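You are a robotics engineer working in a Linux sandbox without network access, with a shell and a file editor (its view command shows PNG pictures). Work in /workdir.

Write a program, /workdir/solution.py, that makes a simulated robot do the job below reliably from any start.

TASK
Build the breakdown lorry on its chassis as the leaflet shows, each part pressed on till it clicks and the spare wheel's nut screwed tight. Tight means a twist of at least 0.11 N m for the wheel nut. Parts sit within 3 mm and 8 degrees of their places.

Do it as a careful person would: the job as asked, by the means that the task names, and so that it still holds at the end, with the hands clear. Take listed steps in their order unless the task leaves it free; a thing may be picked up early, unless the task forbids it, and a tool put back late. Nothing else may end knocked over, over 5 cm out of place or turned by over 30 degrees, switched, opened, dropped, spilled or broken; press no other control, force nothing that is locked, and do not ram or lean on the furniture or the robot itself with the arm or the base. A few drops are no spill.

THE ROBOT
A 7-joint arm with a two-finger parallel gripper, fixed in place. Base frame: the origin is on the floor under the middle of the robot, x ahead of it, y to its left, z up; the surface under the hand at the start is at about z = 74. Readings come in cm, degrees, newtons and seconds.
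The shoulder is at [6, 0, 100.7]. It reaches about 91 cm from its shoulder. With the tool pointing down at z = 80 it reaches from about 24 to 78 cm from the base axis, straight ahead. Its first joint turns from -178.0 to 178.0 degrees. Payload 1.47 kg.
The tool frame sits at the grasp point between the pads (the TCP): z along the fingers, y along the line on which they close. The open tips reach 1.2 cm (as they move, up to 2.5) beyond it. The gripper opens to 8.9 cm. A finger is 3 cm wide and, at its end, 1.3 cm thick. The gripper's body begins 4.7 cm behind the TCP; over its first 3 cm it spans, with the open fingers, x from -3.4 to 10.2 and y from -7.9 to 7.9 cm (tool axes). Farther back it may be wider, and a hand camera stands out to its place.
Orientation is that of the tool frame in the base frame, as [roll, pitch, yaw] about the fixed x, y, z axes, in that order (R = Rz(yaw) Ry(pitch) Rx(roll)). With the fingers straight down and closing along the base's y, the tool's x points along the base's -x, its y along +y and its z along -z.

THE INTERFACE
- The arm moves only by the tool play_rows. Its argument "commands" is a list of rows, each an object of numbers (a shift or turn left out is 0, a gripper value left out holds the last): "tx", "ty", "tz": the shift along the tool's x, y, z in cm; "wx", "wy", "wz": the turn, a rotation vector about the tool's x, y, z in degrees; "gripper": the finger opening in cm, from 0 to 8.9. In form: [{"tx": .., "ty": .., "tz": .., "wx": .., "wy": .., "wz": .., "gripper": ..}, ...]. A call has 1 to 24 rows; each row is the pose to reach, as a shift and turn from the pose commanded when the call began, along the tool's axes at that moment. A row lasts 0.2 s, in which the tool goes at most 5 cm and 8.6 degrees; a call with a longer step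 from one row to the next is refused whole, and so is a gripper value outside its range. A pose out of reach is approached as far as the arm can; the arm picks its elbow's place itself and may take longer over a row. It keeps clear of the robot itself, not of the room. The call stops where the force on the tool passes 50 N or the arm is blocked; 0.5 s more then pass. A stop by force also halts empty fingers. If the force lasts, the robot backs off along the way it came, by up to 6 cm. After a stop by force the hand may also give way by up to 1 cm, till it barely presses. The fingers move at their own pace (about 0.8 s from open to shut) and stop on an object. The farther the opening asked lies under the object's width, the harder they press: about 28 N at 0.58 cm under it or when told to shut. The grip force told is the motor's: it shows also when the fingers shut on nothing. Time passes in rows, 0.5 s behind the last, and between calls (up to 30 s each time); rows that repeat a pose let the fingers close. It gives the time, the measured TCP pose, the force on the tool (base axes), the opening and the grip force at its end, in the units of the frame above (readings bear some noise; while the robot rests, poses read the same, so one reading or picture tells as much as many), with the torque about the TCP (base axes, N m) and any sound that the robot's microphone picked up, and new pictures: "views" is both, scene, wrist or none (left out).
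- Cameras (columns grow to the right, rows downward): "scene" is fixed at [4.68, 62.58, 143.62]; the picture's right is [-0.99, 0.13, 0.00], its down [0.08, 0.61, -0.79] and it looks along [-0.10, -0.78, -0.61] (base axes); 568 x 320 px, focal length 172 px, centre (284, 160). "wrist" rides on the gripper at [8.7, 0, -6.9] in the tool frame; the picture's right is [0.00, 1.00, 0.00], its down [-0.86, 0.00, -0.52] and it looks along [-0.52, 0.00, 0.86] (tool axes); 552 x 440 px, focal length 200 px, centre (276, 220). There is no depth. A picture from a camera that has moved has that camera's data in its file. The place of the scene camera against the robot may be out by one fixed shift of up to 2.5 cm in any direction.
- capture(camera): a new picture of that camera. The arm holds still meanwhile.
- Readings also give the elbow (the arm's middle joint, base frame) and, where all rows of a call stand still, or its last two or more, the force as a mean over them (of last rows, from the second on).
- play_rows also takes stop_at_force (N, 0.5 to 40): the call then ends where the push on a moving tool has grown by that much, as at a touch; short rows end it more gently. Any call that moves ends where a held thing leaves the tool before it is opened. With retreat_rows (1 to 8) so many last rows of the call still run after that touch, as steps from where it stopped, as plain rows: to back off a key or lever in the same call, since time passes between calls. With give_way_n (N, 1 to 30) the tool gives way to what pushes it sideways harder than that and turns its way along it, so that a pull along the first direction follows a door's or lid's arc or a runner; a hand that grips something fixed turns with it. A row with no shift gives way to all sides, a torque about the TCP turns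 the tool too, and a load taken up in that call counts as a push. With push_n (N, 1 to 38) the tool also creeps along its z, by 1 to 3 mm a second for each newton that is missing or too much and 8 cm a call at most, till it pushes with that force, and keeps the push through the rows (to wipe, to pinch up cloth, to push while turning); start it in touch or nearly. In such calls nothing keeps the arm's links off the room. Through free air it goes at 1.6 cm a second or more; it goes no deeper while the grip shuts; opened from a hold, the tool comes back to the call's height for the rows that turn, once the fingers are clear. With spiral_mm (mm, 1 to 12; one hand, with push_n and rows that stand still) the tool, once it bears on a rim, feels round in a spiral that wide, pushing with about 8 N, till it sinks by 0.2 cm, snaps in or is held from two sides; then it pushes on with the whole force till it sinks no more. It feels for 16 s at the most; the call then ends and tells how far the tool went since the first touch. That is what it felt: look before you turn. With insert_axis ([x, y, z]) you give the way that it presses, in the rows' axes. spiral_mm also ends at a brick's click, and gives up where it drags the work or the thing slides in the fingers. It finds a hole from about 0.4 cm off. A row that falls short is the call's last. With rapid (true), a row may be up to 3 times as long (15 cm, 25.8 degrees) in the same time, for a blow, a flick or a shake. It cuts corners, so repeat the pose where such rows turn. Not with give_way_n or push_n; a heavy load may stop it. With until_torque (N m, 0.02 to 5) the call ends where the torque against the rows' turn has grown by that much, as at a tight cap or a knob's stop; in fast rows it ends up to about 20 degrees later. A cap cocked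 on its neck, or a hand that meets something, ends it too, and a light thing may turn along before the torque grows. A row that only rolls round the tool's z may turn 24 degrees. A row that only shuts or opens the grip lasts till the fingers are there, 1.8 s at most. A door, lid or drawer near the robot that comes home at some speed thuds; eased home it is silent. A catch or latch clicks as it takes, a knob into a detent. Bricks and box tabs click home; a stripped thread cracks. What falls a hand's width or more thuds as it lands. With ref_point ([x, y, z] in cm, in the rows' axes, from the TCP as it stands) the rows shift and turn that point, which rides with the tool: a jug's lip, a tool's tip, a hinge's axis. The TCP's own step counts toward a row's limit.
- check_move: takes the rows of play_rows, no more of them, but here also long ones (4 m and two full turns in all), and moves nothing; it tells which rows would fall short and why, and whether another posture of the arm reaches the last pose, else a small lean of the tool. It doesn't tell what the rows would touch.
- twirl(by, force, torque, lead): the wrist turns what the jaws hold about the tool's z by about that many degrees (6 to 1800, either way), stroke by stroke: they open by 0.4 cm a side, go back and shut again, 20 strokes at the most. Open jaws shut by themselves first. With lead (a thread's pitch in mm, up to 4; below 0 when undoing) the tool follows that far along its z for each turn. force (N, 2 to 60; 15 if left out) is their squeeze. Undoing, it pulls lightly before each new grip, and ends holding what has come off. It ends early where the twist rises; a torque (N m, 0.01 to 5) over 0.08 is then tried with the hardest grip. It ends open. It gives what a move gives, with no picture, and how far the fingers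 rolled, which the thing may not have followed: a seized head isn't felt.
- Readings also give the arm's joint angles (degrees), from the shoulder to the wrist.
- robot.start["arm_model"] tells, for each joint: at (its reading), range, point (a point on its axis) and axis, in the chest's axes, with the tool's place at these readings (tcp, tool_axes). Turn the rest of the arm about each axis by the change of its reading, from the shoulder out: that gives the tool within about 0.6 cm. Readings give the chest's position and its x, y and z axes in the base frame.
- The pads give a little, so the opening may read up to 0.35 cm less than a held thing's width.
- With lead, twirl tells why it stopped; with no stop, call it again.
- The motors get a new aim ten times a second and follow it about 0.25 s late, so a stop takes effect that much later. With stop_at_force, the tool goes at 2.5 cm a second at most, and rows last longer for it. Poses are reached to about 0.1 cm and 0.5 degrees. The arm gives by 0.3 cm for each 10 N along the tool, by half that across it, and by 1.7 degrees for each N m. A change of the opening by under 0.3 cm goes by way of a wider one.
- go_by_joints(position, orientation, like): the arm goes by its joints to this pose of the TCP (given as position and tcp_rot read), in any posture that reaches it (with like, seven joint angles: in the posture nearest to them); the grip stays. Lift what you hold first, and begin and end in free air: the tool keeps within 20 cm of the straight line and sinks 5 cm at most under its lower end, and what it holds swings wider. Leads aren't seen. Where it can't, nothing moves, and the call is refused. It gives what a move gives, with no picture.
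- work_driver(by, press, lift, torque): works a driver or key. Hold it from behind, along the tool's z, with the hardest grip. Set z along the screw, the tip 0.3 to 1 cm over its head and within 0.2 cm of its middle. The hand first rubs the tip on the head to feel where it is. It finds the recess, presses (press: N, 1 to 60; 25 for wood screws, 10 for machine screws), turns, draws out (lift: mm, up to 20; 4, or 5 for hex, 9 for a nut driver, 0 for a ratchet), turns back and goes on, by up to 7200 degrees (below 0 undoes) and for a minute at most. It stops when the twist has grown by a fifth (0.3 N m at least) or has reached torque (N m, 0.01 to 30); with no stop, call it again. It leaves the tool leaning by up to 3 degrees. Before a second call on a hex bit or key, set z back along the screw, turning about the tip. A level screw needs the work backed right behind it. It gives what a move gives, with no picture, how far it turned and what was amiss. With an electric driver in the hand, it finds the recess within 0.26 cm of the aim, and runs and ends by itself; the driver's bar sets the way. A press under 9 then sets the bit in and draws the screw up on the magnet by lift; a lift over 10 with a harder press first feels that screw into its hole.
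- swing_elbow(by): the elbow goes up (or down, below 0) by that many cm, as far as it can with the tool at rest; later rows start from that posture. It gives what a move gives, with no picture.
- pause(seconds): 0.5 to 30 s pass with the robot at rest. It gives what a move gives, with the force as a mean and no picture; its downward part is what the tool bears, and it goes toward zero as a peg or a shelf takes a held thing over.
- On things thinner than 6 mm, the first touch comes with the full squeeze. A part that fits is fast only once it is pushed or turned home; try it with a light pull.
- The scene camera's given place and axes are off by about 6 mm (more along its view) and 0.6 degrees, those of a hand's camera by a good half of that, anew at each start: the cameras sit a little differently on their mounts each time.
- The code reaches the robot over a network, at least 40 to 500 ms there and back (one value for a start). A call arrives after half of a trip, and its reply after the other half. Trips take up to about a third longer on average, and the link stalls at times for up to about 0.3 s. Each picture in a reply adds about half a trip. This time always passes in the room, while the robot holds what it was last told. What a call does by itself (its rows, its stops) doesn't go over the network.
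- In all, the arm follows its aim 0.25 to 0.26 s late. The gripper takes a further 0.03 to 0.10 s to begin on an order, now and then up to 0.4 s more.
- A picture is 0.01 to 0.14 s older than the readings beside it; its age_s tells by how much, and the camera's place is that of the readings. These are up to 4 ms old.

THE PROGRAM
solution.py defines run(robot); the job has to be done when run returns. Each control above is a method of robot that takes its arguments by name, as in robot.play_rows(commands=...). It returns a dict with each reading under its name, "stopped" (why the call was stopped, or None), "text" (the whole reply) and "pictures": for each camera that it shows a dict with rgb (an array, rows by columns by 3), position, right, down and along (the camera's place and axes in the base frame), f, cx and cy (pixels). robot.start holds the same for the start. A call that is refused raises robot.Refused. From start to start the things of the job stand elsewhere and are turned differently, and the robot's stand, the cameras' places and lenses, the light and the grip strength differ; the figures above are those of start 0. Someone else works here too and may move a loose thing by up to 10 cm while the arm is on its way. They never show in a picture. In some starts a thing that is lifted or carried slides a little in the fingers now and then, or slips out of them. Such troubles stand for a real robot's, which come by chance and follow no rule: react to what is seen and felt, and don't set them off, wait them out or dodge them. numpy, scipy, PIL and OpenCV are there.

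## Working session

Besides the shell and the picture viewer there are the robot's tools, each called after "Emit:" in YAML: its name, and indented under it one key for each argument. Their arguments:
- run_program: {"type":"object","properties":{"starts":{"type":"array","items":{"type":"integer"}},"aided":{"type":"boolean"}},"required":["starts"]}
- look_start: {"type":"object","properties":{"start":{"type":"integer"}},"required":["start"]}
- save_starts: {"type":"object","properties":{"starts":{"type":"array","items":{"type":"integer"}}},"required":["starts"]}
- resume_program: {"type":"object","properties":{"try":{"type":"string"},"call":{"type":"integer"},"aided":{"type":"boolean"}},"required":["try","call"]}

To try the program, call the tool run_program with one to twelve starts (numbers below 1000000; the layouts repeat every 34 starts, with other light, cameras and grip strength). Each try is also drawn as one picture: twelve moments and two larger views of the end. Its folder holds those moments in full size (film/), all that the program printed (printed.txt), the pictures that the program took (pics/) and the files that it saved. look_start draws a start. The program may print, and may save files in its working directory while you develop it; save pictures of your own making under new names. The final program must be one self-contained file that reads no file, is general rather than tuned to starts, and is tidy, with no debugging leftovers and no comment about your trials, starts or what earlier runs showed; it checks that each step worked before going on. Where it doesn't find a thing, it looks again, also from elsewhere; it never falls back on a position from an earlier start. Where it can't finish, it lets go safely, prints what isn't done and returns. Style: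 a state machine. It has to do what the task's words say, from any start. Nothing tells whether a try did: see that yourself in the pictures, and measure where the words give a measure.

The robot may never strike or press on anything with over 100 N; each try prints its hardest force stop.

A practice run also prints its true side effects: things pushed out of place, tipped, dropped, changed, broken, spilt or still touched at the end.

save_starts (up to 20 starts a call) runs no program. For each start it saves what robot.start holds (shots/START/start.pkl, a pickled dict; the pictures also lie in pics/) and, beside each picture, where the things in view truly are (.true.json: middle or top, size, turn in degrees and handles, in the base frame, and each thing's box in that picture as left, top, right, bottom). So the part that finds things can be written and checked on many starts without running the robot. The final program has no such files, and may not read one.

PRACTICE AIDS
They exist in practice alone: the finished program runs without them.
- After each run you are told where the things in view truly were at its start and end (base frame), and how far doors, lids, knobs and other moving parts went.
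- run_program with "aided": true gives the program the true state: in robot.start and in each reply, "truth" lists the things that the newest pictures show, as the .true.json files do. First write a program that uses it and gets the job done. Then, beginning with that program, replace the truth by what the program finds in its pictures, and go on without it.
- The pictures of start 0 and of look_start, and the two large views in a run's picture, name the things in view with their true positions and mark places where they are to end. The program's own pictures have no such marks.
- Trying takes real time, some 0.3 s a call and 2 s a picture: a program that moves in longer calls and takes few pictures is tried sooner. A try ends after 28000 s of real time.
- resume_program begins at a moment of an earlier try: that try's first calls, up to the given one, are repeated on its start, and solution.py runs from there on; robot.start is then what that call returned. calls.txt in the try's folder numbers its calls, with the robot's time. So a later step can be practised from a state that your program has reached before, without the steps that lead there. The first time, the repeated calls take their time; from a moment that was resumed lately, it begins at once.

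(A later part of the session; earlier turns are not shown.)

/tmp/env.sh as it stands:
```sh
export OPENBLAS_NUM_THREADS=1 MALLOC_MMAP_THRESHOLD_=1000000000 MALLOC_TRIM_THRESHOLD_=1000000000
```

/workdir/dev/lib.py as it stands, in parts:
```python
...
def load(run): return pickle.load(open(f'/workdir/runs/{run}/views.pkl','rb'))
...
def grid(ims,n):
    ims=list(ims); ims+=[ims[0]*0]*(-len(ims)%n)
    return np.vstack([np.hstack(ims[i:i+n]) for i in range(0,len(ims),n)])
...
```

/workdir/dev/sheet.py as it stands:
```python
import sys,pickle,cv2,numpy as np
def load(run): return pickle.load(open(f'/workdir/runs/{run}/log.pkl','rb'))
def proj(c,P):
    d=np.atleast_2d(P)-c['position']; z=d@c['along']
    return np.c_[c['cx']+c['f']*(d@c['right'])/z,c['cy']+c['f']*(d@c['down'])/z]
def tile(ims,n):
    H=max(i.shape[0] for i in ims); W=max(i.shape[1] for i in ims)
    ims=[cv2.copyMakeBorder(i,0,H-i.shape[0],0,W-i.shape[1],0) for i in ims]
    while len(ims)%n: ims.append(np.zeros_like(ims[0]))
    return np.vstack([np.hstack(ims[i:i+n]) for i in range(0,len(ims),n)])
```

```bash
cd /workdir; cat src/d_sight.py
```

```text
# ---------------------------------------------------- fitting shapes to pictures

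GAMMA = 2.2


class Camera:
    """The wrist camera; its mount on the hand is refined by calibration."""

    def __init__(self):
        self.mount = CAMERA_MOUNT

    def aimed(self, point, yaw, distance, lean=0, row=-0.25):
        """The tool pose that shows a point from that distance; row is its slope below the optical axis."""
        turn = facing_down(yaw) @ rot(Y * lean)
        return pose(point - turn @ apply(self.mount, distance * unit(np.array([0, row, 1]))), turn)


class View:
    """One wrist picture."""

    def __init__(self, camera, picture, tool, gap):
        self.camera, self.tool, self.gap, self.rgb = camera, tool, gap, picture["rgb"]
        self.f, self.centre = picture["f"], np.array([picture["cx"], picture["cy"]]) - 0.5
        self.log = np.log(cv2.GaussianBlur(self.rgb.astype(np.float32), (0, 0), 0.6) + 25)
        self.fingers = Shape(finger_solids(gap), 9)
        self.frame = np.zeros(self.rgb.shape[:2], np.uint8)
        self.frame[3:int(0.8 * len(self.frame)), 3:-3] = 1
        self.free = self.frame > cv2.dilate(self.cover([(self.fingers, tool)]), np.ones((7, 7)))

    @property
    def pose(self):
        return self.tool @ self.camera.mount

    @property
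    def eye(self):
        return self.pose[:3, 3]

    @cached_property
    def paints(self):
        """How well each pixel matches each paint, taking the table for neutral."""
        r, g, b = np.moveaxis(self.log[::4, ::4], 2, 0)
        neutral = self.free[::4, ::4] & (r - b < 0.5) & (np.abs(g - (r + b) / 2 - 0.03) < 0.09) & (g > 4.5)
        white = np.median(self.rgb[::4, ::4][neutral], axis=0) if neutral.sum() > 200 else np.array([190, 168, 138])
        r, g, b = np.moveaxis((np.exp(self.log) - 25) / white.astype(np.float32), 2, 0)
        light = np.maximum(np.maximum(r, g), b)
        chroma = (r - g + 1j * ((r + g) / 2 - b)) / (light + 0.08)
        maps = []
        for near, far, width, (dark, bright), worth in PAINTS.values():
            near, run = complex(*near), complex(*far) - complex(*near)
            place = (chroma - near) / run
            off = np.abs(place - np.clip(place.real, 0, 1)) * abs(run) / width
            maps.append(worth * np.exp(-off ** 2 / 2) * np.clip(np.minimum(light - dark, bright - light) * 4 + 0.7, 0, 1))
        maps = np.array(maps, np.float16)
        glare = self.rgb.min(2) > 225
        maps[:, glare] = np.maximum(maps[:, glare], 0.5)
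        return maps

    @cached_property
    def bare(self):
        return self.paints[[COLOURS.index("tray"), COLOURS.index("table")]].astype(np.float32).max(0)

    @cached_property
    def grain(self):
        """The strength and doubled angle of the edges near each pixel, as a complex number."""
        gradient = (cv2.Sobel(self.log, -1, 1, 0) + 1j * cv2.Sobel(self.log, -1, 0, 1)) / 8
        square, power = (gradient ** 2).sum(2), (np.abs(gradient) ** 2).sum(2)
        real, imaginary, power = (cv2.GaussianBlur(layer, (0, 0), 1.0) for layer in (square.real, square.imag, power))
        return (real + 1j * imaginary) / (power + 0.08 ** 2)

    def project(self, points):
        local = apply(inv(self.pose), points)
        return local[..., :2] / np.maximum(local[..., 2:], 0.5) * self.f + self.centre

    def cover(self, bodies):
        """The mask of the pixels that some (shape, pose) pairs cover."""
        mask = np.zeros_like(self.frame)
        for shape, at in bodies:
            for corners in shape.solids:
                cv2.fillConvexPoly(mask, cv2.convexHull(self.project(apply(at, corners)).round().astype(np.int32)), 1)
        return mask

    @staticmethod
    def pick(image, pixels):
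        """The image's values at the nearest pixels."""
        column = np.clip(pixels[..., 0] + 0.5, 0, image.shape[1] - 1).astype(int)
        return image[np.clip(pixels[..., 1] + 0.5, 0, image.shape[0] - 1).astype(int), column]

    def shows(self, points, others=()):
        """Which points are in the picture and hidden neither by the hand nor by the other (shape, pose) pairs."""
        pixels, local = self.project(points), apply(inv(self.tool), points)
        shown = self.pick(self.free, pixels)
        between_pads = ~shown & (self.pick(self.frame, pixels) > 0) & (local[:, 2] < tip_reach(self.gap) + 1)
        shown[between_pads] = ~self.fingers.hides(local[between_pads], self.camera.mount[:3, 3], -0.03)
        for shape, at in others:
            sight, centre = points[shown] - self.eye, apply(at, shape.middle) - self.eye
            near = np.flatnonzero(shown)[np.linalg.norm(np.cross(unit(sight), centre), axis=1) < shape.radius]
            shown[near] = ~shape.hides(apply(inv(at), points[near]), apply(inv(at), self.eye))
        return shown

    def contrast(self, pixels, normals, reach):
        """The relative and the linear change of light across short edges, at half-pixel steps up to reach either way."""
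        steps = np.arange(-reach - 1, reach + 1.01, 0.5)[None, :, None, None]
        sideways = np.array([-1, 0, 1])[None, None, :, None] * (normals[:, ::-1] * (1, -1))[:, None, None]
        grid = (pixels[:, None, None] + steps * normals[:, None, None] + sideways).astype(np.float32)
        flat = grid.reshape(len(pixels), -1, 2)
        colours = cv2.remap(self.log, flat[..., 0], flat[..., 1], cv2.INTER_CUBIC, borderMode=cv2.BORDER_REPLICATE)
        colours = colours.reshape(*grid.shape[:3], 3).mean(2)
        return [np.linalg.norm(scale[:, 2:] - scale[:, :-2], axis=2) for scale in (colours, np.exp(GAMMA * colours))]


def crowding(pixels, length):
    """How many edges run close together at each of their samples."""
    if not len(pixels):
        return 1
    column, row = (pixels - pixels.min(0) + 4).astype(int).T
    ink = np.zeros((row.max() + 5, column.max() + 5))
    np.add.at(ink, (row, column), length)
    return np.maximum(3.5 * cv2.GaussianBlur(ink, (0, 0), 1.4)[row, column], 1)


class Edges:
    """The edges of a shape that a view should show, each with the nearest edge found in the picture."""

    def __init__(self, view, shape, at, reach, others=()):
        index, outline = shape.edges_seen(apply(inv(at), view.eye))
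        shown = view.shows(apply(at, shape.edge[index]), others)
        index, outline = index[shown], outline[shown]
        self.points = apply(at, shape.edge[index])
        pixels = view.project(self.points)
        along = view.project(self.points + 0.01 * shape.along[index] @ at[:3, :3].T) - pixels
        normals = unit(along)[:, ::-1] * (1, -1)
        length = np.minimum(np.linalg.norm(along, axis=1) * 100 * shape.length[index], 3)
        self.size = length / crowding(pixels, length) * np.where(outline, 1, 0.6)
        local = apply(inv(view.pose), self.points)
        slope = np.c_[normals, -(normals * local[:, :2]).sum(1) / local[:, 2]] * view.f / local[:, 2:]
        self.slope = slope @ view.pose[:3, :3].T
        self.aligned = (view.pick(view.grain, pixels) * (normals @ (1, -1j)) ** 2)
        self.steps = np.arange(-reach, reach + 0.01, 0.5)
        self.contrast, linear = view.contrast(pixels, normals, reach) if len(index) else np.zeros((2, 0, len(self.steps) + 2))
        self._search(linear, self.contrast[:, 1:-1], self.steps, reach)

    def _search(self, linear, relative, steps, reach):
        """Blur leaves the peak of the linear change in place; the relative change tells how strong the edge is."""
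        before, here, after = linear[:, :-2], linear[:, 1:-1], linear[:, 2:]
        merit = ((here >= before) & (here > after)) * np.sqrt(relative) * np.exp(-(steps / reach) ** 2)
        best = np.arange(len(merit)), merit.argmax(1)
        bend = np.minimum(before[best] - 2 * here[best] + after[best], -1e-6)
        self.offset = steps[best[1]] + np.clip(0.25 * (before[best] - after[best]) / bend, -0.5, 0.5)
        self.strength = np.where(merit[best] > 0, relative[best], 0)

    def weights(self, scale):
        return self.size * np.clip(self.strength / 0.15 - 0.2, 0, 1) / (1 + (self.offset / scale) ** 2)

    def jacobian(self, origin):
        """Pixels moved per cm of shift and per degree of turn about the origin."""
        return np.c_[self.slope, np.radians(np.cross(self.points - origin, self.slope))]

    def merit(self, origin, twists):
        """For each twist of the shape, how much contrast its edges would lie on."""
        gain = self.size[:, None] * self.contrast / (self.contrast + 0.15)
        gain[:, [0, -1]] = gain.mean(1, keepdims=True)
        jacobian, merits = self.jacobian(origin), []
        for some in np.array_split(twists, len(twists) // 500 + 1):
            step = np.clip(np.rint(2 * (jacobian @ some.T - self.steps[0])) + 1, 0, gain.shape[1] - 1)
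            merits.append(np.take_along_axis(gain, step.astype(int), 1).sum(0))
        return np.concatenate(merits)

    def support(self):
        """The length of edge that the picture confirms."""
        aligned = np.clip(self.aligned.real / (np.abs(self.aligned) + 1e-3) * 1.5 - 0.3, 0, 1)
        return self.size @ (aligned * np.clip(self.strength / 0.08 - 0.3, 0, 1) * np.exp(-(self.offset / 1.1) ** 2))


def stiffness(spread, axes=np.eye(3), lever=np.zeros(3)):
    """A prior on twists, from its standard deviations along and about some axes at a lever from the origin."""
    frame = np.kron(np.eye(len(spread) // 3), axes.T)
    frame[:3, 3:6] = axes.T @ np.radians(np.cross(np.eye(3), lever)).T
    return frame.T @ np.diag(np.array(spread, float) ** -2) @ frame


def twist_from(anchor, at):
    return np.r_[at[:3, 3] - anchor[:3, 3], rotvec(at @ inv(anchor))]


def twist_grid(spans, count=9):
    return np.array(list(itertools.product(*[np.linspace(-span, span, count if span else 1) for span in spans])))


def snap_to(views, shape, at, twists, others=(), reach=12):
    """The best of many twists of a pose."""
    merit = sum(Edges(view, shape, at, reach, others).merit(at[:3, 3], twists) for view in views)
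    return nudged(at, twists[merit.argmax()])


def confirmed(seen):
    return sum(edges.support() for edges in seen) / (sum(edges.size.sum() for edges in seen) + 10)


def fit(views, shape, start, prior, others=(), reaches=(4, 3, 2, 1.5, 1.5)):
    """The pose near start at which the shape's edges lie on those of the pictures, and the share confirmed."""
    at = start
    for reach in reaches:
        seen = [Edges(view, shape, at, reach, others) for view in views]
        normal, pull = prior.copy(), -prior @ twist_from(start, at)
        for edges in seen:
            jacobian = edges.jacobian(at[:3, 3])
            weighted = jacobian.T * edges.weights(reach / 3)
            normal, pull = normal + weighted @ jacobian, pull + weighted @ edges.offset
        at = nudged(at, np.linalg.solve(normal, pull))
    return at, confirmed(seen)


def track(views, shape, start, others):
    """Follows a thing that may have been pushed a little over the table. Returns its pose and the share confirmed."""
    prior, fits = stiffness((0.3, 0.3, 0.001, 0.001, 0.001, 0.5)), []
    for twists, reach in ((twist_grid((0.3, 0.3, 0, 0, 0, 0.8), 5), 8), (twist_grid((1.2, 1.2, 0, 0, 0, 3), 13), 20)):
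        fits.append(fit(views, shape, snap_to(views, shape, start, twists, others, reach), prior, others, (3, 2, 1.5, 1.5)))
        if fits[-1][1] > 0.5:
            break
    return max(fits, key=lambda pair: pair[1])


def calibrate(views, lorry, chassis):
    """Fits the lorry and the camera's mount together. Returns the chassis' pose and the share confirmed."""
    camera, start, first_mount = views[0].camera, chassis, views[0].camera.mount
    alone = []
    for view in views:
        at = snap_to([view], lorry, chassis, twist_grid((1.2, 1.2, 0.9, 0, 0, 2.4)), reach=18)
        at = snap_to([view], lorry, at, twist_grid((0.4, 0.4, 0.4, 0, 0, 0.8), 7), reach=8)
        alone.append(fit([view], lorry, at, stiffness((1, 1, 1, 0.1, 0.1, 1)))[0])
    prior = stiffness((9, 9, 0.02, 0.01, 0.01, 9, 0.3, 0.3, 0.3, 0.1, 0.1, 0.1))
    for reach in (2, 3, 2, 2, 1.5, 1.5):
        seen = [Edges(view, lorry, at, reach) for view, at in zip(views, alone)]
        normal, pull = prior.copy(), -prior @ np.r_[twist_from(start, chassis), twist_from(first_mount, camera.mount)]
        for view, edges, at in zip(views, seen, alone):
            by_chassis = edges.jacobian(chassis[:3, 3])
            jacobian = np.c_[by_chassis, -edges.jacobian(view.eye) @ np.kron(np.eye(2), view.tool[:3, :3])]
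            weighted = jacobian.T * edges.weights(reach / 3)
            normal += weighted @ jacobian
            pull += weighted @ (edges.offset + by_chassis @ twist_from(chassis, at))
        step = np.linalg.solve(normal, pull)
        chassis, camera.mount = nudged(chassis, step[:6]), nudged(camera.mount, step[6:])
        alone = [chassis] * len(views)
    return chassis, confirmed(seen)


def patches(view, shape, at, others):
    """For the face samples that a view shows: their area in pixels, how well each has its paint, how bare each looks."""
    index = shape.skin_seen(apply(inv(at), view.eye))
    index = index[view.shows(apply(at, shape.skin[index]), others)]
    points = apply(at, shape.skin[index])
    sight, pixels = view.eye - points, view.project(points)
    facing = (unit(sight) * (shape.skin_normal[index] @ at[:3, :3].T)).sum(1)
    colours = view.pick(np.moveaxis(view.paints, 0, 2), pixels).astype(float)
    return (facing * (0.3 * view.f) ** 2 / (sight ** 2).sum(1),
            colours[range(len(index)), shape.skin_colour[index]], view.pick(view.bare, pixels))


def stands_out(views, shape, at, others):
    """How much of the band round a shape's outline is bare table or tray, or belongs to something known."""
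    bare = []
    for view in views:
        outline = view.cover([(shape, at)])
        band = (cv2.dilate(outline, np.ones((9, 9))) > cv2.dilate(outline, np.ones((5, 5)))) & view.free
        bare.append(np.maximum(view.bare[band], 0.6 * view.cover(others)[band]))
    return np.concatenate(bare + [[0]]).mean()


def judge(views, shape, at, others=()):
    """How well the pictures bear out a shape at a pose: a score from 0 to 1, and the weight of the evidence."""
    seen = [Edges(view, shape, at, 1.5, others) for view in views]
    area, match, bare = np.hstack([patches(view, shape, at, others) for view in views])
    score = confirmed(seen) ** 0.6 * (area @ match / (area.sum() + 1e-6)) ** 0.4
    weight = sum(edges.support() - 0.4 * edges.size.sum() for edges in seen)
    return score, weight + 0.25 * area @ np.log((match + 0.2) / (np.maximum(bare, 0.3) + 0.2))


def likeness(view, clear, shape, turn, places):
    """A quick verdict on a shape in one attitude at many places: the sum of matches and the count of samples."""
    directions, edges, runs, faces, paints = shape.aspects
    local = (view.pose[:3, :3].T @ turn).astype(np.float32)
    origins = apply(inv(view.pose), places).astype(np.float32)
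    aspect = ((origins + local @ shape.middle) @ local @ directions.T).argmin(1)
    points = (np.concatenate([edges, faces], 1).astype(np.float32) @ local.T)[aspect] + origins[:, None]
    flat = points[..., :2] / np.maximum(points[..., 2:], 1)
    height, width = clear.shape
    column, row = np.moveaxis((flat * view.f + (view.centre + 0.5).astype(np.float32)).astype(np.int32), 2, 0)
    pixel = np.clip(row, 0, height - 1) * width + np.clip(column, 0, width - 1)
    count = edges.shape[1]
    run = (runs.astype(np.float32) @ local.T)[aspect]
    run = run[..., 0] + 1j * run[..., 1] - (flat[:, :count, 0] + 1j * flat[:, :count, 1]) * run[..., 2]
    on_edge = -(view.grain.take(pixel[:, :count]) * run.conj() ** 2).real / (np.abs(run) ** 2 + 1e-3)
    on_face = view.paints.take(paints[aspect] * height * width + pixel[:, count:])
    shown = clear.take(pixel)
    return (np.c_[on_edge, on_face] * shown).sum(1), shown.sum(1)


def likely_poses(sights, shape, attitudes, cells, count):
    """The best few poses of a shape over cells of a surface. A sight is a view, its clear pixels and its cells."""
    poses, merits = [], []
    for attitude in attitudes:
        at = shifted(attitude, apply(attitude, shape.middle) * (-1, -1, 0))
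        total, samples = np.zeros(len(cells)), np.full(len(cells), 12.0)
        for view, clear, mine in sights:
            matches, shown = likeness(view, clear, shape, at[:3, :3], cells[mine] + at[:3, 3])
            total[mine] += matches
            samples[mine] += shown
        poses.append(at)
        merits.append(total / samples)
    merits, found = np.array(merits), []
    turns = np.array(poses)[:, :3, :3]
    for _ in range(count):
        attitude, cell = np.unravel_index(merits.argmax(), merits.shape)
        found.append((merits[attitude, cell], shifted(poses[attitude], cells[cell])))
        alike = (turns * turns[attitude]).sum((1, 2)) > 1 + 2 * np.cos(np.radians(40))
        near = np.linalg.norm(cells - cells[cell], axis=1) < 0.5 * shape.radius + 0.5
        merits[np.ix_(alike, near)] = -1
        merits[:, near] -= 0.025
    return [at for merit, at in found if merit > max(0.25, found[0][0] - 0.25)]


def foot_roll(views, at, others=()):
    """How far the square foot of a stack is turned from a pose."""
    prior, others = stiffness((0.1, 0.1, 0.1, 0.01, 0.01, 30)), [*others, (STACK_STEM, at)]
    fits = [fit(views, STACK_FOOT, at @ spin(Z, guess), prior, others, (3, 2, 1.5, 1.5)) for guess in range(-36, 37, 12)]
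    rolls = [((heading((inv(at) @ found)[:, 0]) + 45) % 90 - 45, share) for found, share in fits if share > 0.3]
    return max(rolls, key=lambda pair: pair[1] - 0.004 * abs(pair[0]), default=(0, 0))[0]


class Hold:
    """How a part sits between the pads: its pose in the tool frame, and its edges as they looked when it was gripped."""

    def __init__(self, view, shape, held):
        self.shape, self.first, self.pose = shape, held, held
        self.pivot = Z * (tip_reach(view.gap) - 0.6)
        at = view.tool @ held
        eye = apply(inv(at), view.eye)
        surface = apply(at, np.vstack([shape.skin[shape.skin_seen(eye)], shape.edge[shape.edges_seen(eye)[0]]]))
        mask = cv2.dilate(view.cover([(shape, at)]), np.ones((3, 3))) & view.frame & (np.abs(view.grain) > 0.3)
        pixels = np.argwhere(mask)[:, ::-1]
        depth = apply(inv(view.pose), surface[KDTree(view.project(surface)).query(pixels)[1]])[:, 2:]
        points = apply(view.pose, np.c_[(pixels - view.centre) / view.f, np.ones(len(pixels))] * depth)
        beside = [view.shows(points + s * 0.1 * view.tool[:3, 1]) for s in SIDES]
        chosen = np.flatnonzero(beside[0] & beside[1])
        chosen = chosen[::len(chosen) // 900 + 1]
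        self.points, self.grain = apply(inv(view.tool), points[chosen]), view.pick(view.grain, pixels[chosen])

    def update(self, view):
        """Follows the part if it has slid down or swung between the pads. Returns how well it is recognised."""
        down = unit(-view.tool[2, :3] * (1, 0, 1))
        slides = np.array([a * down + b * X for a in np.arange(-0.3, 1.6, 0.06) for b in (0, -0.15, 0.15, -0.3, 0.3)])
        motions, matches = [], []
        for swing in np.arange(-25, 26):
            turn = pose(self.pivot) @ spin(Y, swing) @ pose(-self.pivot)
            pixels = view.project(apply(view.tool, apply(turn, self.points) + slides[:, None]))
            match = (view.pick(view.grain, pixels) @ self.grain.conj()).real / ((np.abs(self.grain) ** 2).sum() + 1)
            cost = 0.004 * abs(swing) + 0.05 * np.linalg.norm(slides, axis=1) + 0.25 * np.abs(np.cross(slides, down)[:, 1])
            motions.append(shifted(turn, slides[(match - cost).argmax()]))
            matches.append((match - cost).max())
        now = view.pick(view.grain, view.project(apply(view.tool @ self.pose @ inv(self.first), self.points)))
        unmoved = (now @ self.grain.conj()).real / ((np.abs(self.grain) ** 2).sum() + 1)
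        moved = motions[np.argmax(matches)] @ self.first
        before, after = (judge([view], self.shape, view.tool @ held)[0] for held in (self.pose, moved))
        if max(matches) > unmoved + 0.04 and after > before - 0.12:
            self.pose = moved
            return max(matches)
        return max(unmoved, before - 0.25)

    def follow_roll(self, view):
        """Follows a stack that has rolled about its own axis."""
        roll = spin(Z, foot_roll([view], view.tool @ self.pose))
        self.first, self.pose = self.first @ roll, self.pose @ roll
```

```bash
cd /workdir; cat src/e_bench.py
```

```text
# ----------------------------------------------------------------- the bench

CELL = 0.6
GRID = np.stack(np.meshgrid(np.arange(-20, 105, CELL), np.arange(-100, 100, CELL), [TABLE], indexing="ij"), -1)[:, :, 0]
SEEN, SURE = 0.45, 0.56
CLEAR_LEAD = 30


def cell_of(points):
    return tuple(np.clip(np.rint((points - GRID[0, 0])[:, :2] / CELL).astype(int), 0, np.array(GRID.shape[:2]) - 1).T)


class Part:
    """A loose part, with the verdict on its latest sighting."""

    def __init__(self, kind, at, score=0.0, weight=0.0):
        self.kind, self.at, self.score, self.weight = kind, at, score, weight

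    @property
    def middle(self):
        return apply(self.at, self.kind.shape.middle)

    @property
    def body(self):
        return self.kind.shape, self.at

    def share_within(self, shape, at, skin):
        """How much of the part lies in a shape, or less than the skin outside it."""
        if np.linalg.norm(self.middle - apply(at, shape.middle)) > self.kind.shape.radius + shape.radius:
            return 0
        return (shape.depth(apply(inv(at) @ self.at, self.kind.shape.cloud[::3])) < skin).mean()

    def overlaps(self, other):
        return max(a.share_within(b.kind.hull, b.at, 0.05) for a, b in ((self, other), (other, self))) > 0.15


def largest_patches(mask, least_area):
    """Convex outlines, in grid indices, of the patches of a mask; the largest comes first."""
    mask = cv2.morphologyEx(mask.astype(np.uint8), cv2.MORPH_OPEN, np.ones((3, 3), np.uint8))
    outlines = [cv2.convexHull(o) for o in cv2.findContours(mask, cv2.RETR_EXTERNAL, cv2.CHAIN_APPROX_SIMPLE)[0]]
    return sorted([o for o in outlines if cv2.contourArea(o) * CELL ** 2 > least_area], key=cv2.contourArea)[::-1]


class Bench:
    """What is known of the table: the trays, the chassis with what is mounted on it, and the loose parts."""

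    def __init__(self):
        self.chassis = self.stand = self.table = None
        self.trays, self.loose, self.mirages, self.tried = [], [], [], []
        self.rebuild([])

    def rebuild(self, mounted):
        """Sets the (kind, place) pairs that the lorry consists of; the leaflet's other steps are left to do."""
        self.mounted = mounted
        self.built = Shape(chassis_solids() + [(colour, apply(at, corners)) for kind, at in mounted
                                               for colour, corners in kind.solids], 0.2)
        self.steps_left = [(KINDS[name], pose(place)) for name, place in LEAFLET
                           if not any(kind.name == name and np.allclose(at[:3, 3], place) for kind, at in mounted)]

    def mount(self, part, place):
        """Counts a loose part to the lorry."""
        self.loose.remove(part)
        self.tried.clear()
        self.rebuild(self.mounted + [(part.kind, place)])

    def dismiss(self, part):
        """Forgets a loose part, and is slower to believe in it there again."""
        self.loose.remove(part)
        self.mirages.append((part.kind, part.middle))

    # ---- what stands where

    def lorry(self):
        return [] if self.chassis is None else [(self.built, self.chassis), (UNDERCARRIAGE, self.chassis)]

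    def bodies(self, but=None):
        return self.lorry() + self.trays + [part.body for part in self.loose if part is not but]

    def points_near(self, point, reach, but=None):
        """Points on everything that stands within reach of a point, seen from above."""
        clouds = [apply(at, shape.cloud) for shape, at in self.bodies(but)
                  if np.hypot(*(apply(at, shape.middle) - point)[:2]) < reach + shape.radius]
        points = np.vstack(clouds + [np.zeros((0, 3))])
        return points[np.hypot(*(points - point)[:, :2].T) < reach]

    def relief(self, reach, but=None):
        """For each cell of the grid, the highest top within reach."""
        tops = np.full(GRID.shape[:2], TABLE, np.float32)
        points = self.points_near(GRID[0, 0], np.inf, but)
        np.maximum.at(tops, cell_of(points), points[:, 2])
        return cv2.dilate(tops, cv2.getStructuringElement(cv2.MORPH_ELLIPSE, (2 * round(reach / CELL) + 1,) * 2))

    def floor(self, points):
        on_tray = np.zeros(points.shape[:-1], bool)
        for rim, at in self.trays:
            on_tray |= (np.abs(apply(inv(at), points)[..., :2]) < rim.high[:2] - 0.4).all(-1)
        return TABLE + TRAY_FLOOR * on_tray

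    def by_leaflet(self, points):
        """The leaflet stands behind the place where the lorry was first seen."""
        if self.stand is None:
            return np.zeros(points.shape[:-1], bool)
        local = apply(inv(self.stand), points)
        behind = -np.sign(inv(self.stand)[1, 3]) * local[..., 1]
        return (behind > 19 + 0.25 * (points[..., 2] - TABLE)) & (np.abs(local[..., 0]) < 30) & (points[..., 2] < 103)

    def free_spots(self, part):
        """A few places within easy reach where a part can be put down well clear of everything else."""
        free = self.table & ~self.by_leaflet(GRID) & (self.relief(0, part) <= TABLE)
        room = cv2.distanceTransform(free.astype(np.uint8), cv2.DIST_L2, 5) * CELL
        merit = np.minimum(room, 11) - 0.4 * np.maximum(np.abs(np.linalg.norm(GRID[..., :2], axis=2) - 56) - 8, 0)
        merit -= 0.02 * np.linalg.norm(GRID - part.middle, axis=2) + 99 * (room < part.kind.shape.radius + 1.5)
        spots = []
        while len(spots) < 3 and merit.max() > -20:
            spot = GRID.reshape(-1, 3)[merit.argmax()]
            spots.append(np.r_[spot[:2], self.floor(spot)])
            merit[np.linalg.norm(GRID - spot, axis=2) < 12] = -99
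        return spots

    # ---- reading the pictures

    def plan_view(self, views, layer, height=0.0, bodies=()):
        """A layer of the pictures laid on the table and averaged; zero where none of them shows it."""
        total, weight = np.zeros(GRID.shape[:2]), np.full(GRID.shape[:2], 1e-12)
        for view in views:
            pixels = view.project(GRID + height * Z)
            share = view.pick(view.free > view.cover(bodies), pixels) / ((GRID - view.eye) ** 2).sum(2) ** 2
            total, weight = total + share * view.pick(layer(view), pixels), weight + share
        return total / weight

    def find_table(self, views):
        patches = largest_patches(self.plan_view(views, lambda view: view.bare) > 0.4, 1000)
        if patches:
            top = cv2.fillConvexPoly(np.zeros(GRID.shape[:2], np.uint8), patches[0], 1)
            self.table = cv2.erode(top, np.ones((5, 5))) > 0
        return bool(patches)

    def find_trays(self, views):
        green, neutral = COLOURS.index("tray"), COLOURS.index("table")
        greenness = self.plan_view(views, lambda view: view.paints[green] - view.paints[neutral], 0.8, self.lorry())
        self.trays = []
        for outline in largest_patches((greenness > 0) & self.table, 200):
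            (column, row), _, angle = cv2.minAreaRect(outline)
            centre = GRID[0, 0] + CELL * np.array([row, column, 0])
            near = sorted(views, key=lambda view: np.linalg.norm(view.eye - centre))[:6]
            fits = [track(near, TRAY_OUTLINE, pose(centre, rot(Z * (turn - angle))), self.lorry()) for turn in (0, 90)]
            self.trays.append((TRAY_RIM, max(fits, key=lambda pair: pair[1])[0]))

    def track_trays(self, views):
        others = self.lorry() + [part.body for part in self.loose]
        for k, (_, at) in enumerate(self.trays):
            if near := self.best_views(views, TRAY_OUTLINE, at, reach=40, least=0.5):
                moved, share = track(near, TRAY_OUTLINE, at, others)
                unmoved = confirmed([Edges(view, TRAY_OUTLINE, at, 1.5, others) for view in near])
                if share > max(0.5, unmoved + 0.2) and apart(at, moved)[0] > 0.55:
                    self.trays[k] = TRAY_RIM, moved

    def sights(self, views, cells, bodies):
        """Each view with its clear pixels and the cells for which it is among the three nearest."""
        clear = [view.free > view.cover(bodies) for view in views]
        distance = np.array([np.where(view.pick(mask, view.project(cells + Z)), np.linalg.norm(cells - view.eye, axis=1), np.inf)
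                             for view, mask in zip(views, clear)])
        chosen = (distance <= np.sort(distance, axis=0)[min(2, len(views) - 1)]) & (distance < 65)
        return [(view, mask, np.flatnonzero(mine)) for view, mask, mine in zip(views, clear, chosen) if mine.any()]

    @staticmethod
    def best_views(views, shape, at, others=(), reach=65, least=0.3):
        """The three views that show a shape best, from within reach and by no less than a share of it."""
        points, rated = apply(at, shape.skin[::len(shape.skin) // 30]), []
        for view in views:
            distance = np.linalg.norm(view.eye - apply(at, shape.middle))
            share = view.shows(points, others).mean() if distance < reach else 0
            rated += [(distance / share ** 2, view)] if share > least else []
        return [view for _, view in sorted(rated, key=lambda pair: pair[0])[:3]]

    def find_chassis(self, views):
        inner = cv2.erode(self.table.astype(np.uint8), np.ones((15, 15), np.uint8)) > 0
        dark = self.plan_view(views, lambda view: view.paints[COLOURS.index("black")], 3)
        cells = GRID[::2, ::2][(inner & (cv2.blur(dark, (45, 45)) > 0.06))[::2, ::2]] + DECK_HEIGHT * Z
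        if not len(cells):
            return False
        attitudes, found = [spin(Z, yaw) for yaw in range(0, 180, 4)], []
        for at in likely_poses(self.sights(views, cells, []), CHASSIS_OUTLINE, attitudes, cells, 3):
            near = self.best_views(views, self.built, at)
            for turn in (0, 180):
                guess = snap_to(near, self.built, at @ spin(Z, turn), twist_grid((1.2, 1.2, 0, 0, 0, 3)))
                guess = fit(near, self.built, guess, stiffness((1, 1, 0.001, 0.01, 0.01, 3)))[0]
                found.append((judge(near, self.built, guess)[0] + judge(near, CHASSIS_OUTLINE, guess)[0], guess))
        self.chassis = max(found, key=lambda pair: pair[0])[1] if found else None
        return bool(found)

    def busy(self, views, bodies):
        """The cells of the table on which all the pictures show something that is not yet accounted for."""
        def layer(view):
            return cv2.dilate(np.maximum(1.5 * np.abs(view.grain), 1 - 2 * view.bare).clip(0, 1), np.ones((5, 5)))

        local = np.abs(apply(inv(self.chassis), GRID)[..., :2])
        under_lorry = (local < (13, 6.8)).all(2) | (local < (15.3, 4)).all(2)
        return (self.plan_view(views, layer, 1.0, bodies) > 0.6) & self.table & ~self.by_leaflet(GRID) & ~under_lorry

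    @staticmethod
    def verdict(views, kind, at, others):
        score, weight = judge(views, kind.shape, at, others)
        return Part(kind, at, score ** 0.8 * stands_out(views, kind.shape, at, others) ** 0.2, weight)

    def sighting(self, views, kind, at, others):
        """A part fitted near a rough pose by sliding and turning it on its floor."""
        if not views:
            return Part(kind, at)
        at = snap_to(views, kind.shape, at, twist_grid((0.5, 0.5, 0, 0, 0, 9), 5), others, 6)
        at = fit(views, kind.shape, at, stiffness((1, 1, 0.003, 0.02, 0.02, 5)), others, (3, 2, 1.5))[0]
        return self.verdict(views, kind, at, others)

    def leaning(self, views, part, others):
        """A part fitted freely, since it may lean on something."""
        shape, at = part.kind.shape, part.at
        for spans, reach in (((0.8, 0.8, 0.8, 18, 18, 9), 14), ((0.3, 0.3, 0.3, 7, 7, 4), 7)):
            twists = twist_grid(spans, 5)
            twists[:, :3] += np.cross(np.radians(twists[:, 3:]), at[:3, 3] - apply(at, shape.middle))
            at = snap_to(views, shape, at, twists, others, reach)
        at = fit(views, shape, at, stiffness((1, 1, 1, 8, 8, 5)), others, (4, 3, 2, 1.5, 1.5))[0]
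        sunk = apply(at, shape.vertices)[:, 2].min() < TABLE - 0.3
        return Part(part.kind, at) if sunk else self.verdict(views, part.kind, at, others)

    def candidates(self, views, kinds, toppled, cells, masks, bodies):
        """Sightings of some kinds on some cells, upright only or lying anyhow; pixels under the masks are left out."""
        sights, found = self.sights(views, cells, masks), []
        for kind in sorted(set(kinds), key=lambda kind: kind.name):
            tinted = np.zeros(len(cells))
            for view, _, mine in sights:
                tint = cv2.dilate(view.paints[kind.paints].astype(np.float32).max(0), np.ones((9, 9)))
                tinted[mine] += view.pick(tint, view.project(cells[mine] + Z))
            keep = tinted > 0.4
            if not keep.any():
                continue
            kept = [(view, clear, (np.cumsum(keep) - 1)[mine[keep[mine]]]) for view, clear, mine in sights if keep[mine].any()]
            step = 10 if kind.shape.radius > 4 else 15
            attitudes = [spin(Z, yaw) @ rest for rest in (kind.rests if toppled else kind.rests[:1])
                         for yaw in range(0, 360 // kind.turns if abs(rest[2, 2]) > 0.99 else 360, step)]
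            for at in likely_poses(kept, kind.shape, attitudes, cells[keep], 3 + 2 * kinds.count(kind) + 3 * toppled):
                found.append(self.sighting(self.best_views(views, kind.shape, at, bodies), kind, at, bodies))
        return found

    def has_room(self, part):
        fixed = any(part.share_within(shape, at, -0.1) > 0.1 for shape, at in self.lorry() + self.trays)
        return not fixed and not any(part.overlaps(other) for other in self.loose)

    def accept(self, found, least):
        """Takes the best sightings of missing kinds for loose parts."""
        for part in sorted(found, key=lambda part: -part.score):
            misled = any(kind is part.kind and np.linalg.norm(part.middle - spot) < 2 for kind, spot in self.mirages)
            if part.score > least + 0.1 * misled and part.kind in self.missing() and self.has_room(part):
                self.loose.append(part)

    def find_parts(self, views, least):
        """Looks on the table for the missing parts: first for upright ones, then for ones that lie or lean anyhow."""
        found = []
        for toppled in (False, True):
            if self.missing():
                cells = GRID[self.busy(views, self.bodies())]
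                cells[:, 2] = self.floor(cells)
                found += self.candidates(views, self.missing(), toppled, cells, self.bodies(), self.bodies())
                self.accept(found, least if toppled else SURE)
        self.try_leaning(views, found, least)

    def find_on_lorry(self, views):
        over = (np.abs(apply(inv(self.chassis), GRID)[..., :2]) < (16, 6)).all(2)
        cells = np.vstack([np.c_[GRID[over][:, :2], self.relief(reach)[over]] for reach in (0.6, 1.8)])
        found = self.candidates(views, self.missing(), True, cells[cells[:, 2] > TABLE + 3], [], self.bodies())
        self.accept(found, SURE)
        self.try_leaning(views, found, SEEN + 0.05)

    def try_leaning(self, views, found, least):
        hopeful = [part for part in found if part.kind in self.missing() and part.score > 0.25
                   and not any(part.overlaps(other) for other in self.loose)]
        hopeful = sorted(hopeful, key=lambda part: -part.score)[:4]
        others = self.bodies()
        self.accept([self.leaning(self.best_views(views, *part.body, others), part, others) for part in hopeful], least + 0.05)

    def missing(self):
        """The kinds that the leaflet still asks for and that are not among the loose parts."""
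        kinds = [kind for kind, _ in self.steps_left]
        for part in self.loose:
            kinds.remove(part.kind)
        return kinds

    def review(self, views, least, wanted=None):
        """Checks the trays and loose parts that the pictures should show, and looks for the parts that are missing."""
        self.track_trays(views)
        for part in list(self.loose):
            others = self.bodies(but=part)
            if near := self.best_views(views, *part.body, others, 40, 0.7):
                sighting = self.sighting(near, part.kind, part.at, others)
                if sighting.score < (max(SEEN - 0.05, part.score - 0.25) if part is wanted else SEEN - 0.1):
                    self.loose.remove(part)
                elif sighting.score > SURE and np.linalg.norm(sighting.middle - part.middle) > 0.3:
                    part.at = sighting.at
        self.find_parts(views, least)

    def study(self, views, part, thorough):
        """Settles which way round a part lies, and how, from close pictures. Returns how clear the choice was."""
        kind, others = part.kind, self.bodies(but=part)
        floor, lowest = self.floor(part.middle), apply(part.at, kind.shape.vertices)[:, 2].min()
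        floor = floor if lowest < floor + 1.5 else lowest
        cells = GRID[np.linalg.norm((GRID - part.middle)[..., :2], axis=2) < 2.2] + Z * (floor - TABLE)
        starts = [part.at] + [found.at for found in self.candidates(views, [kind], True, cells, others, others)]
        rivals = [self.sighting(views, kind, at, others) for at in starts]
        best = max(rivals, key=lambda rival: rival.weight)
        rivals += [self.sighting(views, kind, kind.standing(attitude, best.middle, floor), others)
                   for attitude in kind.look_alikes(best.at)]
        rivals.sort(key=lambda rival: -rival.weight)
        for flat in rivals[:6 if thorough or rivals[0].score < SURE else 1]:
            free = self.leaning(views, flat, others)
            if between(free.at[2, :3], flat.at[2, :3]) > 5 or abs(free.middle[2] - flat.middle[2]) > 0.25:
                free.weight -= 10 + 0.05 * abs(free.weight)
                rivals.append(free)
        for rival in rivals:
            rival.weight += 15 * (rival.at[2, 2] > 0.99)
        rivals = sorted(rivals, key=lambda rival: -rival.weight)
        twin = min(kind.twins, key=lambda twin: apart(rivals[0].at @ twin, part.at)[1])
        part.at, part.score = rivals[0].at @ twin, rivals[0].score
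        return rivals[0].weight - max((rival.weight for rival in rivals if not kind.same(rival.at, part.at)), default=-np.inf)

    def shows_mounted(self, views, part, place):
        """The score of a part at a place on the lorry."""
        return judge(views, part.kind.shape, self.chassis @ place, self.bodies(but=part))[0]

    def still_mounted(self, views):
        """The mounted parts that the pictures show in their places, or cannot show."""
        bodies, kept = [(kind.shape, self.chassis @ place) for kind, place in self.mounted], []
        for body, pair in zip(bodies, self.mounted):
            others = [other for other in bodies if other is not body]
            hidden = sum(Edges(view, *body, 1.5, others).size.sum() for view in views) < 50 * len(views)
            kept += [pair] if hidden or judge(views, *body, others)[0] > 0.42 else []
        return kept

    def track_chassis(self, views, others):
        """Follows the small shifts of the chassis, which stands loose on the table. Returns whether it is seen."""
        at, share = track(views, self.built, self.chassis, others + self.bodies()[2:])
        if share > 0.38:
            self.chassis = at
        return share > 0.38
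```

```bash
cd /workdir; grep -n -A40 '==== bonnet try 1$' runs/027_start50/trace.txt | cut -c1-220 | head -48; ls runs/027_start50; sed -n 175,184p runs/027_start50/calls.txt | cut -c1-300; grep -n -A12 '==== bonnet try 1$' runs/017_start16/trace.txt | cut -c1-220; cat dev/lib.py
```

```text
67:[168 498s] choose>locate ==== bonnet try 1
68-[171 512s] locate>prepare  views 2 score 0.82 up 1.00 est-true [-0.03 -0.02  0.01] -0.8 tilt 0 lead 212
69-[171 512s] prepare>approach final False w 7.0 q 0.00 skew 18 lean 41 tip [0.   0.02 2.5 ]
70-[179 548s] approach>grip  above 0.86
71-[182 553s] grip>choose gap 8.88 force 0.0
72-[182 553s] choose>locate ==== bonnet try 2
73-[186 569s] locate>prepare  views 2 score 0.78 up 1.00 est-true [ 0.   -0.    0.01] -0.9 tilt 0 lead 135
74-[186 569s] prepare>approach final False w 5.8 q 0.00 skew 10 lean 41 tip [1.16 0.   2.67]
75-[194 603s] approach>grip  above 0.68
76-[197 608s] grip>choose gap 8.07 force 0.1
77-[197 608s] choose>locate ==== bonnet try 3
78-[202 630s] locate>prepare  views 2 score 0.76 up 1.00 est-true [ 0.05 -0.08  0.01] -0.3 tilt 0 lead 182
79-[202 630s] prepare>choose 
80-[202 630s] choose>locate ==== bonnet try 4
81-[206 660s] locate>prepare  views 2 score 0.83 up 1.00 est-true [0.05 0.02 0.01] -0.2 tilt 0 lead 186
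82-[206 660s] prepare>approach final False w 7.0 q 0.00 skew 18 lean 41 tip [0.   0.02 2.5 ]
83-[213 693s] approach>grip  above 0.83
84-[216 698s] grip>choose gap 8.89 force 0.1
85-[216 698s] choose>search ==== bonnet try 5
86-[231 744s] search>choose -exhaust stack +bonnet[61.63 65.34 76.28]up1.0s0.72 +exhaust stack[42.97 -0.43 78.31]up1.0s0.54
87-[231 744s] choose>locate ==== bonnet try 6
88-[234 770s] locate>prepare  views 2 score 0.82 up 1.00 est-true [ 0.    0.09 -0.  ] -0.2 tilt 0 lead 145
89-[234 770s] prepare>approach final False w 7.0 q 0.00 skew 15 lean 60 tip [ 0.   -0.11  2.89]
90-[242 804s] approach>grip  above 0.82
91-[245 810s] grip>choose gap 8.87 force 0.0
92-[245 810s] choose>locate ==== bonnet try 7
93-[248 823s] locate>prepare  views 2 score 0.78 up 1.00 est-true [ 0.05 -0.05  0.  ] 0.1 tilt 0 lead 186
94-[248 823s] prepare>choose 
95-[248 823s] choose>locate ==== bonnet try 8
96-[255 861s] locate>prepare  views 2 score 0.82 up 1.00 est-true [ 0.06 -0.05  0.01] 0.0 tilt 0 lead 164
97-[255 861s] prepare>approach final False w 7.0 q 0.00 skew 18 lean 41 tip [0.   0.02 2.5 ]
98-[263 897s] approach>grip  above 0.81
99-[266 903s] grip>choose gap 8.88 force 0.0
100-[266 903s] choose>locate ==== bonnet try 9
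101-[270 919s] locate>prepare  views 2 score 0.82 up 1.00 est-true [-0.01  0.03  0.01] -0.6 tilt 0 lead 164
102-[270 919s] prepare>approach final False w 5.8 q 0.00 skew 25 lean 36 tip [-0.08  0.    2.56]
103-[278 953s] approach>grip  above 0.75
104-[281 958s] grip>choose gap 8.89 force 0.0
105-[281 958s] choose>search ==== bonnet try 10
106-[296 1002s] search>choose -exhaust stack +bonnet[61.75 65.04 76.28]up1.0s0.70 +exhaust stack[42.99 -0.44 78.31]up1.0s0.56
107-[296 1002s] choose>locate ==== bonnet try 11
calls.txt
film
film.png
pics
printed.txt
snaps.pkl
solution.py
trace.txt
views.pkl
175 541.5 s play_rows
176 544.3 s play_rows
177 545.5 s play_rows
178 546.7 s play_rows
179 548.0 s play_rows
180 550.0 s play_rows
181 551.8 s play_rows
182 553.2 s play_rows
183 557.7 s play_rows
184 563.0 s play_rows
65:[164 485s] choose>locate ==== bonnet try 1
66-[168 503s] locate>prepare  views 2 score 0.84 up 1.00 est-true [0.04 0.07 0.  ] -0.3 tilt 0 lead 252
67-[168 503s] prepare>approach final False w 7.0 q 0.00 skew 18 lean 41 tip [ 0.   -0.61  2.63]
68-[175 540s] approach>grip  above 0.75
69-[178 545s] grip>choose gap 8.88 force 0.0
70-[178 545s] choose>locate ==== bonnet try 2
71-[182 562s] locate>prepare  views 2 score 0.80 up 1.00 est-true [0.01 0.06 0.  ] -0.1 tilt 0 lead 156
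72-[182 562s] prepare>approach final False w 5.8 q 0.00 skew 15 lean 40 tip [0.23 0.   2.8 ]
73-[188 592s] approach>grip  above 0.83
74-[191 598s] grip>choose gap 8.91 force 0.0
75-[191 598s] choose>locate ==== bonnet try 3
76-[197 621s] locate>prepare  views 2 score 0.87 up 1.00 est-true [0.04 0.02 0.01] 0.4 tilt 0 lead 217
77-[197 621s] prepare>approach final False w 5.8 q 0.00 skew 0 lean 40 tip [3.03 0.   2.4 ]
import sys,glob,pickle,time,os
sys.path.insert(0,'/workdir/dev')
from sheet import tile
for _f in sorted(glob.glob('/workdir/src/[a-y]_*.py')): exec(compile(open(_f).read(),_f,'exec'))
np.set_printoptions(precision=2,suppress=True,linewidth=190)
TN={'lorry seat':'seat','lorry cab':'cab','front bumper':'bumper','lorry bonnet':'bonnet'}
OX={'dashboard':-.36,'bumper':.15,'bonnet':.07,'crane jib':-1.3}
def tray_rim(x,y): return TRAY_RIM if (x,y)==(12.5,13) else Shape(rim_solids(2*x,2*y,1.2,.6),.3)
def toolof(r): return pose(r['position'],Rotation.from_euler('xyz',r['tcp_rot'],degrees=True).as_matrix())
def mkview(cam,r): return View(cam,r['pictures']['wrist'],toolof(r),r['finger_gap'])
def truepose(t):
    n=TN.get(t['name'],t['name']); R=rot(Z*t['yaw'])
    if n=='lorry chassis': return pose((*t['centre'][:2],80.6),R)
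    return pose(np.array([*t['centre'][:2],t['foot_top_z'][0]])+R@(X*OX.get(n,0)),R)
def truths(L):
    T={}
    for _,r in L:
        for t in r.get('truth',[]): T[(t['name'],tuple(np.round(t['centre'])))]=t
    return list(T.values())
def datasets():
    for f in sorted(glob.glob('/workdir/runs/00[89]_*/log.pkl'),key=lambda f:int(f.split('start')[1].split('/')[0])):
        yield int(f.split('start')[1].split('/')[0]),pickle.load(open(f,'rb'))
def overlay(v,things,S=2,box=None,gamma=.8):
    x0,y0,x1,y1=box or (0,0,552,440)
    im=cv2.warpAffine(v.rgb[:,:,::-1],np.array([[S,0,-x0*S],[0,S,-y0*S]],float),(int((x1-x0)*S),int((y1-y0)*S)),flags=cv2.INTER_CUBIC)
    im=(255*(im/255.)**gamma).astype(np.uint8)
    for sh,at in things:
        i,o=sh.edges_seen(apply(inv(at),v.eye)); P=apply(at,sh.edge[i]); ok=v.shows(P)
        for p,k in zip((v.project(P)[ok]-(x0,y0))*S,o[ok]): cv2.circle(im,(int(p[0]*16),int(p[1]*16)),11,(255,255,0) if k else (0,255,0),-1,cv2.LINE_AA,4)
    return im
def zoom(v,things,size=240,pad=10):
    sh,at=things[0]; uv=v.project(apply(at,sh.vertices)); c=(uv.min(0)+uv.max(0))/2; h=(uv.max(0)-uv.min(0)).max()/2+pad
    return cv2.resize(overlay(v,things,size/2/h,(*(c-h),*(c+h))),(size,size))
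import zlib
def load(run): return pickle.load(open(f'/workdir/runs/{run}/views.pkl','rb'))
def scene(d):
    cam=Camera(); cam.mount=d['mount']
    v=View(cam,dict(rgb=cv2.imdecode(d['jpg'],1),f=d['f'],cx=276,cy=220),d['tool'],d['gap'])
    B=Bench(); B.stand=B.chassis=d['chassis']; B.trays=[(tray_rim(*h[:2]),a) for h,a in d['trays']]
    if d.get('table'): B.table=np.unpackbits(np.frombuffer(zlib.decompress(d['table']),np.uint8))[:GRID[...,0].size].reshape(GRID.shape[:2])>0
    B.mounted=[(KINDS[n],p) for n,p in d['mounted'][:-1]]
    for n,p in d['mounted'][-1:]: B.loose=[Part(KINDS[n],p)]; B.mount(B.loose[0],p)
    B.loose=[Part(KINDS[n],a,s) for n,a,s in d['loose']]
    return v,B
def grid(ims,n):
    ims=list(ims); ims+=[ims[0]*0]*(-len(ims)%n)
    return np.vstack([np.hstack(ims[i:i+n]) for i in range(0,len(ims),n)])
def crop(v,point,radius,size=200,label='',things=()):
    c=v.project(np.array(point,float)); h=radius*v.f/max(apply(inv(v.pose),np.array(point,float))[2],3)
    im=cv2.resize(overlay(v,things,size/2/h,(*(c-h),*(c+h)),.75),(size,size))
    cv2.putText(im,label,(2,11),0,.38,(255,0,255),1); return im
def light_view(d):
    cam=Camera(); cam.mount=d['mount']
    return View(cam,dict(rgb=cv2.imdecode(d['jpg'],1),f=d['f'],cx=276,cy=220),d['tool'],d['gap'])
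def true_of(d,name): return [t for t in d['truth'] or [] if TN.get(t['name'],t['name'])==name]
```

```bash
cd /workdir; . /tmp/env.sh; ls runs/027_start50/pics | wc -l; ls runs/027_start50/pics | sed -n 1,400p | tr '\n' ' ' | cut -c1-1500; echo; python - <<'E'
import json,glob
for n in (180,195,214,243,279):
    f=glob.glob(f'/workdir/runs/027_start50/pics/{n}_*.json'); print(n,f)
E
```

```text
346
000_scene.json 000_scene.png 000_wrist.json 000_wrist.png 002_wrist.json 002_wrist.png 004_wrist.json 004_wrist.png 005_wrist.json 005_wrist.png 007_wrist.json 007_wrist.png 008_wrist.json 008_wrist.png 010_wrist.json 010_wrist.png 011_wrist.json 011_wrist.png 013_wrist.json 013_wrist.png 014_wrist.json 014_wrist.png 018_wrist.json 018_wrist.png 019_wrist.json 019_wrist.png 021_wrist.json 021_wrist.png 022_wrist.json 022_wrist.png 024_wrist.json 024_wrist.png 027_wrist.json 027_wrist.png 032_wrist.json 032_wrist.png 039_wrist.json 039_wrist.png 043_wrist.json 043_wrist.png 053_wrist.json 053_wrist.png 055_wrist.json 055_wrist.png 058_wrist.json 058_wrist.png 062_wrist.json 062_wrist.png 069_wrist.json 069_wrist.png 073_wrist.json 073_wrist.png 081_wrist.json 081_wrist.png 082_wrist.json 082_wrist.png 085_wrist.json 085_wrist.png 089_wrist.json 089_wrist.png 096_wrist.json 096_wrist.png 099_wrist.json 099_wrist.png 107_wrist.json 107_wrist.png 108_wrist.json 108_wrist.png 111_wrist.json 111_wrist.png 115_wrist.json 115_wrist.png 121_wrist.json 121_wrist.png 125_wrist.json 125_wrist.png 133_wrist.json 133_wrist.png 134_wrist.json 134_wrist.png 136_wrist.json 136_wrist.png 139_wrist.json 139_wrist.png 143_wrist.json 143_wrist.png 146_wrist.json 146_wrist.png 154_wrist.json 154_wrist.png 155_wrist.json 155_wrist.png 158_wrist.json 158_wrist.png 161_wrist.json 161_wrist.png 166_wrist.json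 166_wrist.png 169_wrist.json 169_wrist.png 178_wrist.json 178_wrist.png 179_wrist.json 179_wr

180 []
195 []
214 []
243 ['/workdir/runs/027_start50/pics/243_wrist.json']
279 []
```

```bash
cd /workdir; . /tmp/env.sh; ls runs/027_start50/pics | grep png | sed -n 52,100p | tr '\n' ' '; cat runs/027_start50/pics/243_wrist.json | head -c 700; echo; sed -n 168,182p runs/027_start50/calls.txt | tr '\n' ';'
```

```text
179_wrist.png 182_wrist.png 186_wrist.png 193_wrist.png 196_wrist.png 205_wrist.png 206_wrist.png 208_wrist.png 212_wrist.png 218_wrist.png 221_wrist.png 225_wrist.png 228_wrist.png 235_wrist.png 240_wrist.png 242_wrist.png 243_wrist.png 247_wrist.png 249_wrist.png 256_wrist.png 259_wrist.png 260_wrist.png 261_wrist.png 262_wrist.png 263_wrist.png 264_wrist.png 265_wrist.png 266_wrist.png 268_wrist.png 269_wrist.png 270_wrist.png 271_wrist.png 272_wrist.png 273_wrist.png 274_wrist.png 277_wrist.png 278_wrist.png 281_wrist.png 288_wrist.png 291_wrist.png 293_wrist.png 298_wrist.png 301_wrist.png 304_wrist.png 311_wrist.png 314_wrist.png 317_wrist.png 321_wrist.png 327_wrist.png {"position": [46.08, 52.85, 89.94], "right": [-0.4981, 0.8671, 0.0041], "down": [0.6345, 0.3612, 0.6832], "along": [0.591, 0.3428, -0.7302], "f": 200.5, "cx": 276.0, "cy": 220.0, "age_s": 0.03}
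168 497.9 s play_rows;169 503.8 s play_rows;170 509.1 s play_rows;171 512.5 s play_rows;172 535.0 s play_rows;173 537.2 s play_rows;174 539.8 s play_rows;175 541.5 s play_rows;176 544.3 s play_rows;177 545.5 s play_rows;178 546.7 s play_rows;179 548.0 s play_rows;180 550.0 s play_rows;181 551.8 s play_rows;182 553.2 s play_rows;
```

```bash
cd /workdir; . /tmp/env.sh; cat > dev/q6.py <<'E'
from lib import *
import json
fs=sorted(glob.glob('/workdir/runs/027_start50/pics/*_wrist.json'))
sel=[]
for f in fs:
    j=json.load(open(f)); p=np.array(j['position'])
    d=np.linalg.norm(p-(61.3,65.5,76.3))
    if d<14.5: sel.append(f); print(f[-15:],p,round(d,1))
ims=[cv2.resize(cv2.imread(f[:-4]+'png'),(414,330)) for f in sel[:8]]
cv2.imwrite('/workdir/dev/v.png',grid(ims,4))
E
cd dev; python q6.py
```

```text
/218_wrist.json [62.82 63.86 89.1 ] 13.0
/235_wrist.json [59.39 64.99 89.42] 13.3
/256_wrist.json [62.96 63.9  89.06] 13.0
/288_wrist.json [58.34 64.58 89.26] 13.3
/311_wrist.json [63.19 63.65 89.12] 13.1
/327_wrist.json [58.72 69.06 88.71] 13.2
/366_wrist.json [62.57 63.53 89.25] 13.2
/380_wrist.json [57.82 68.24 88.42] 12.9
/398_wrist.json [62.37 65.62 89.89] 13.6
/430_wrist.json [58.56 64.63 89.21] 13.2
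/445_wrist.json [62.65 63.52 89.18] 13.1
/460_wrist.json [62.22 65.62 89.82] 13.6
```

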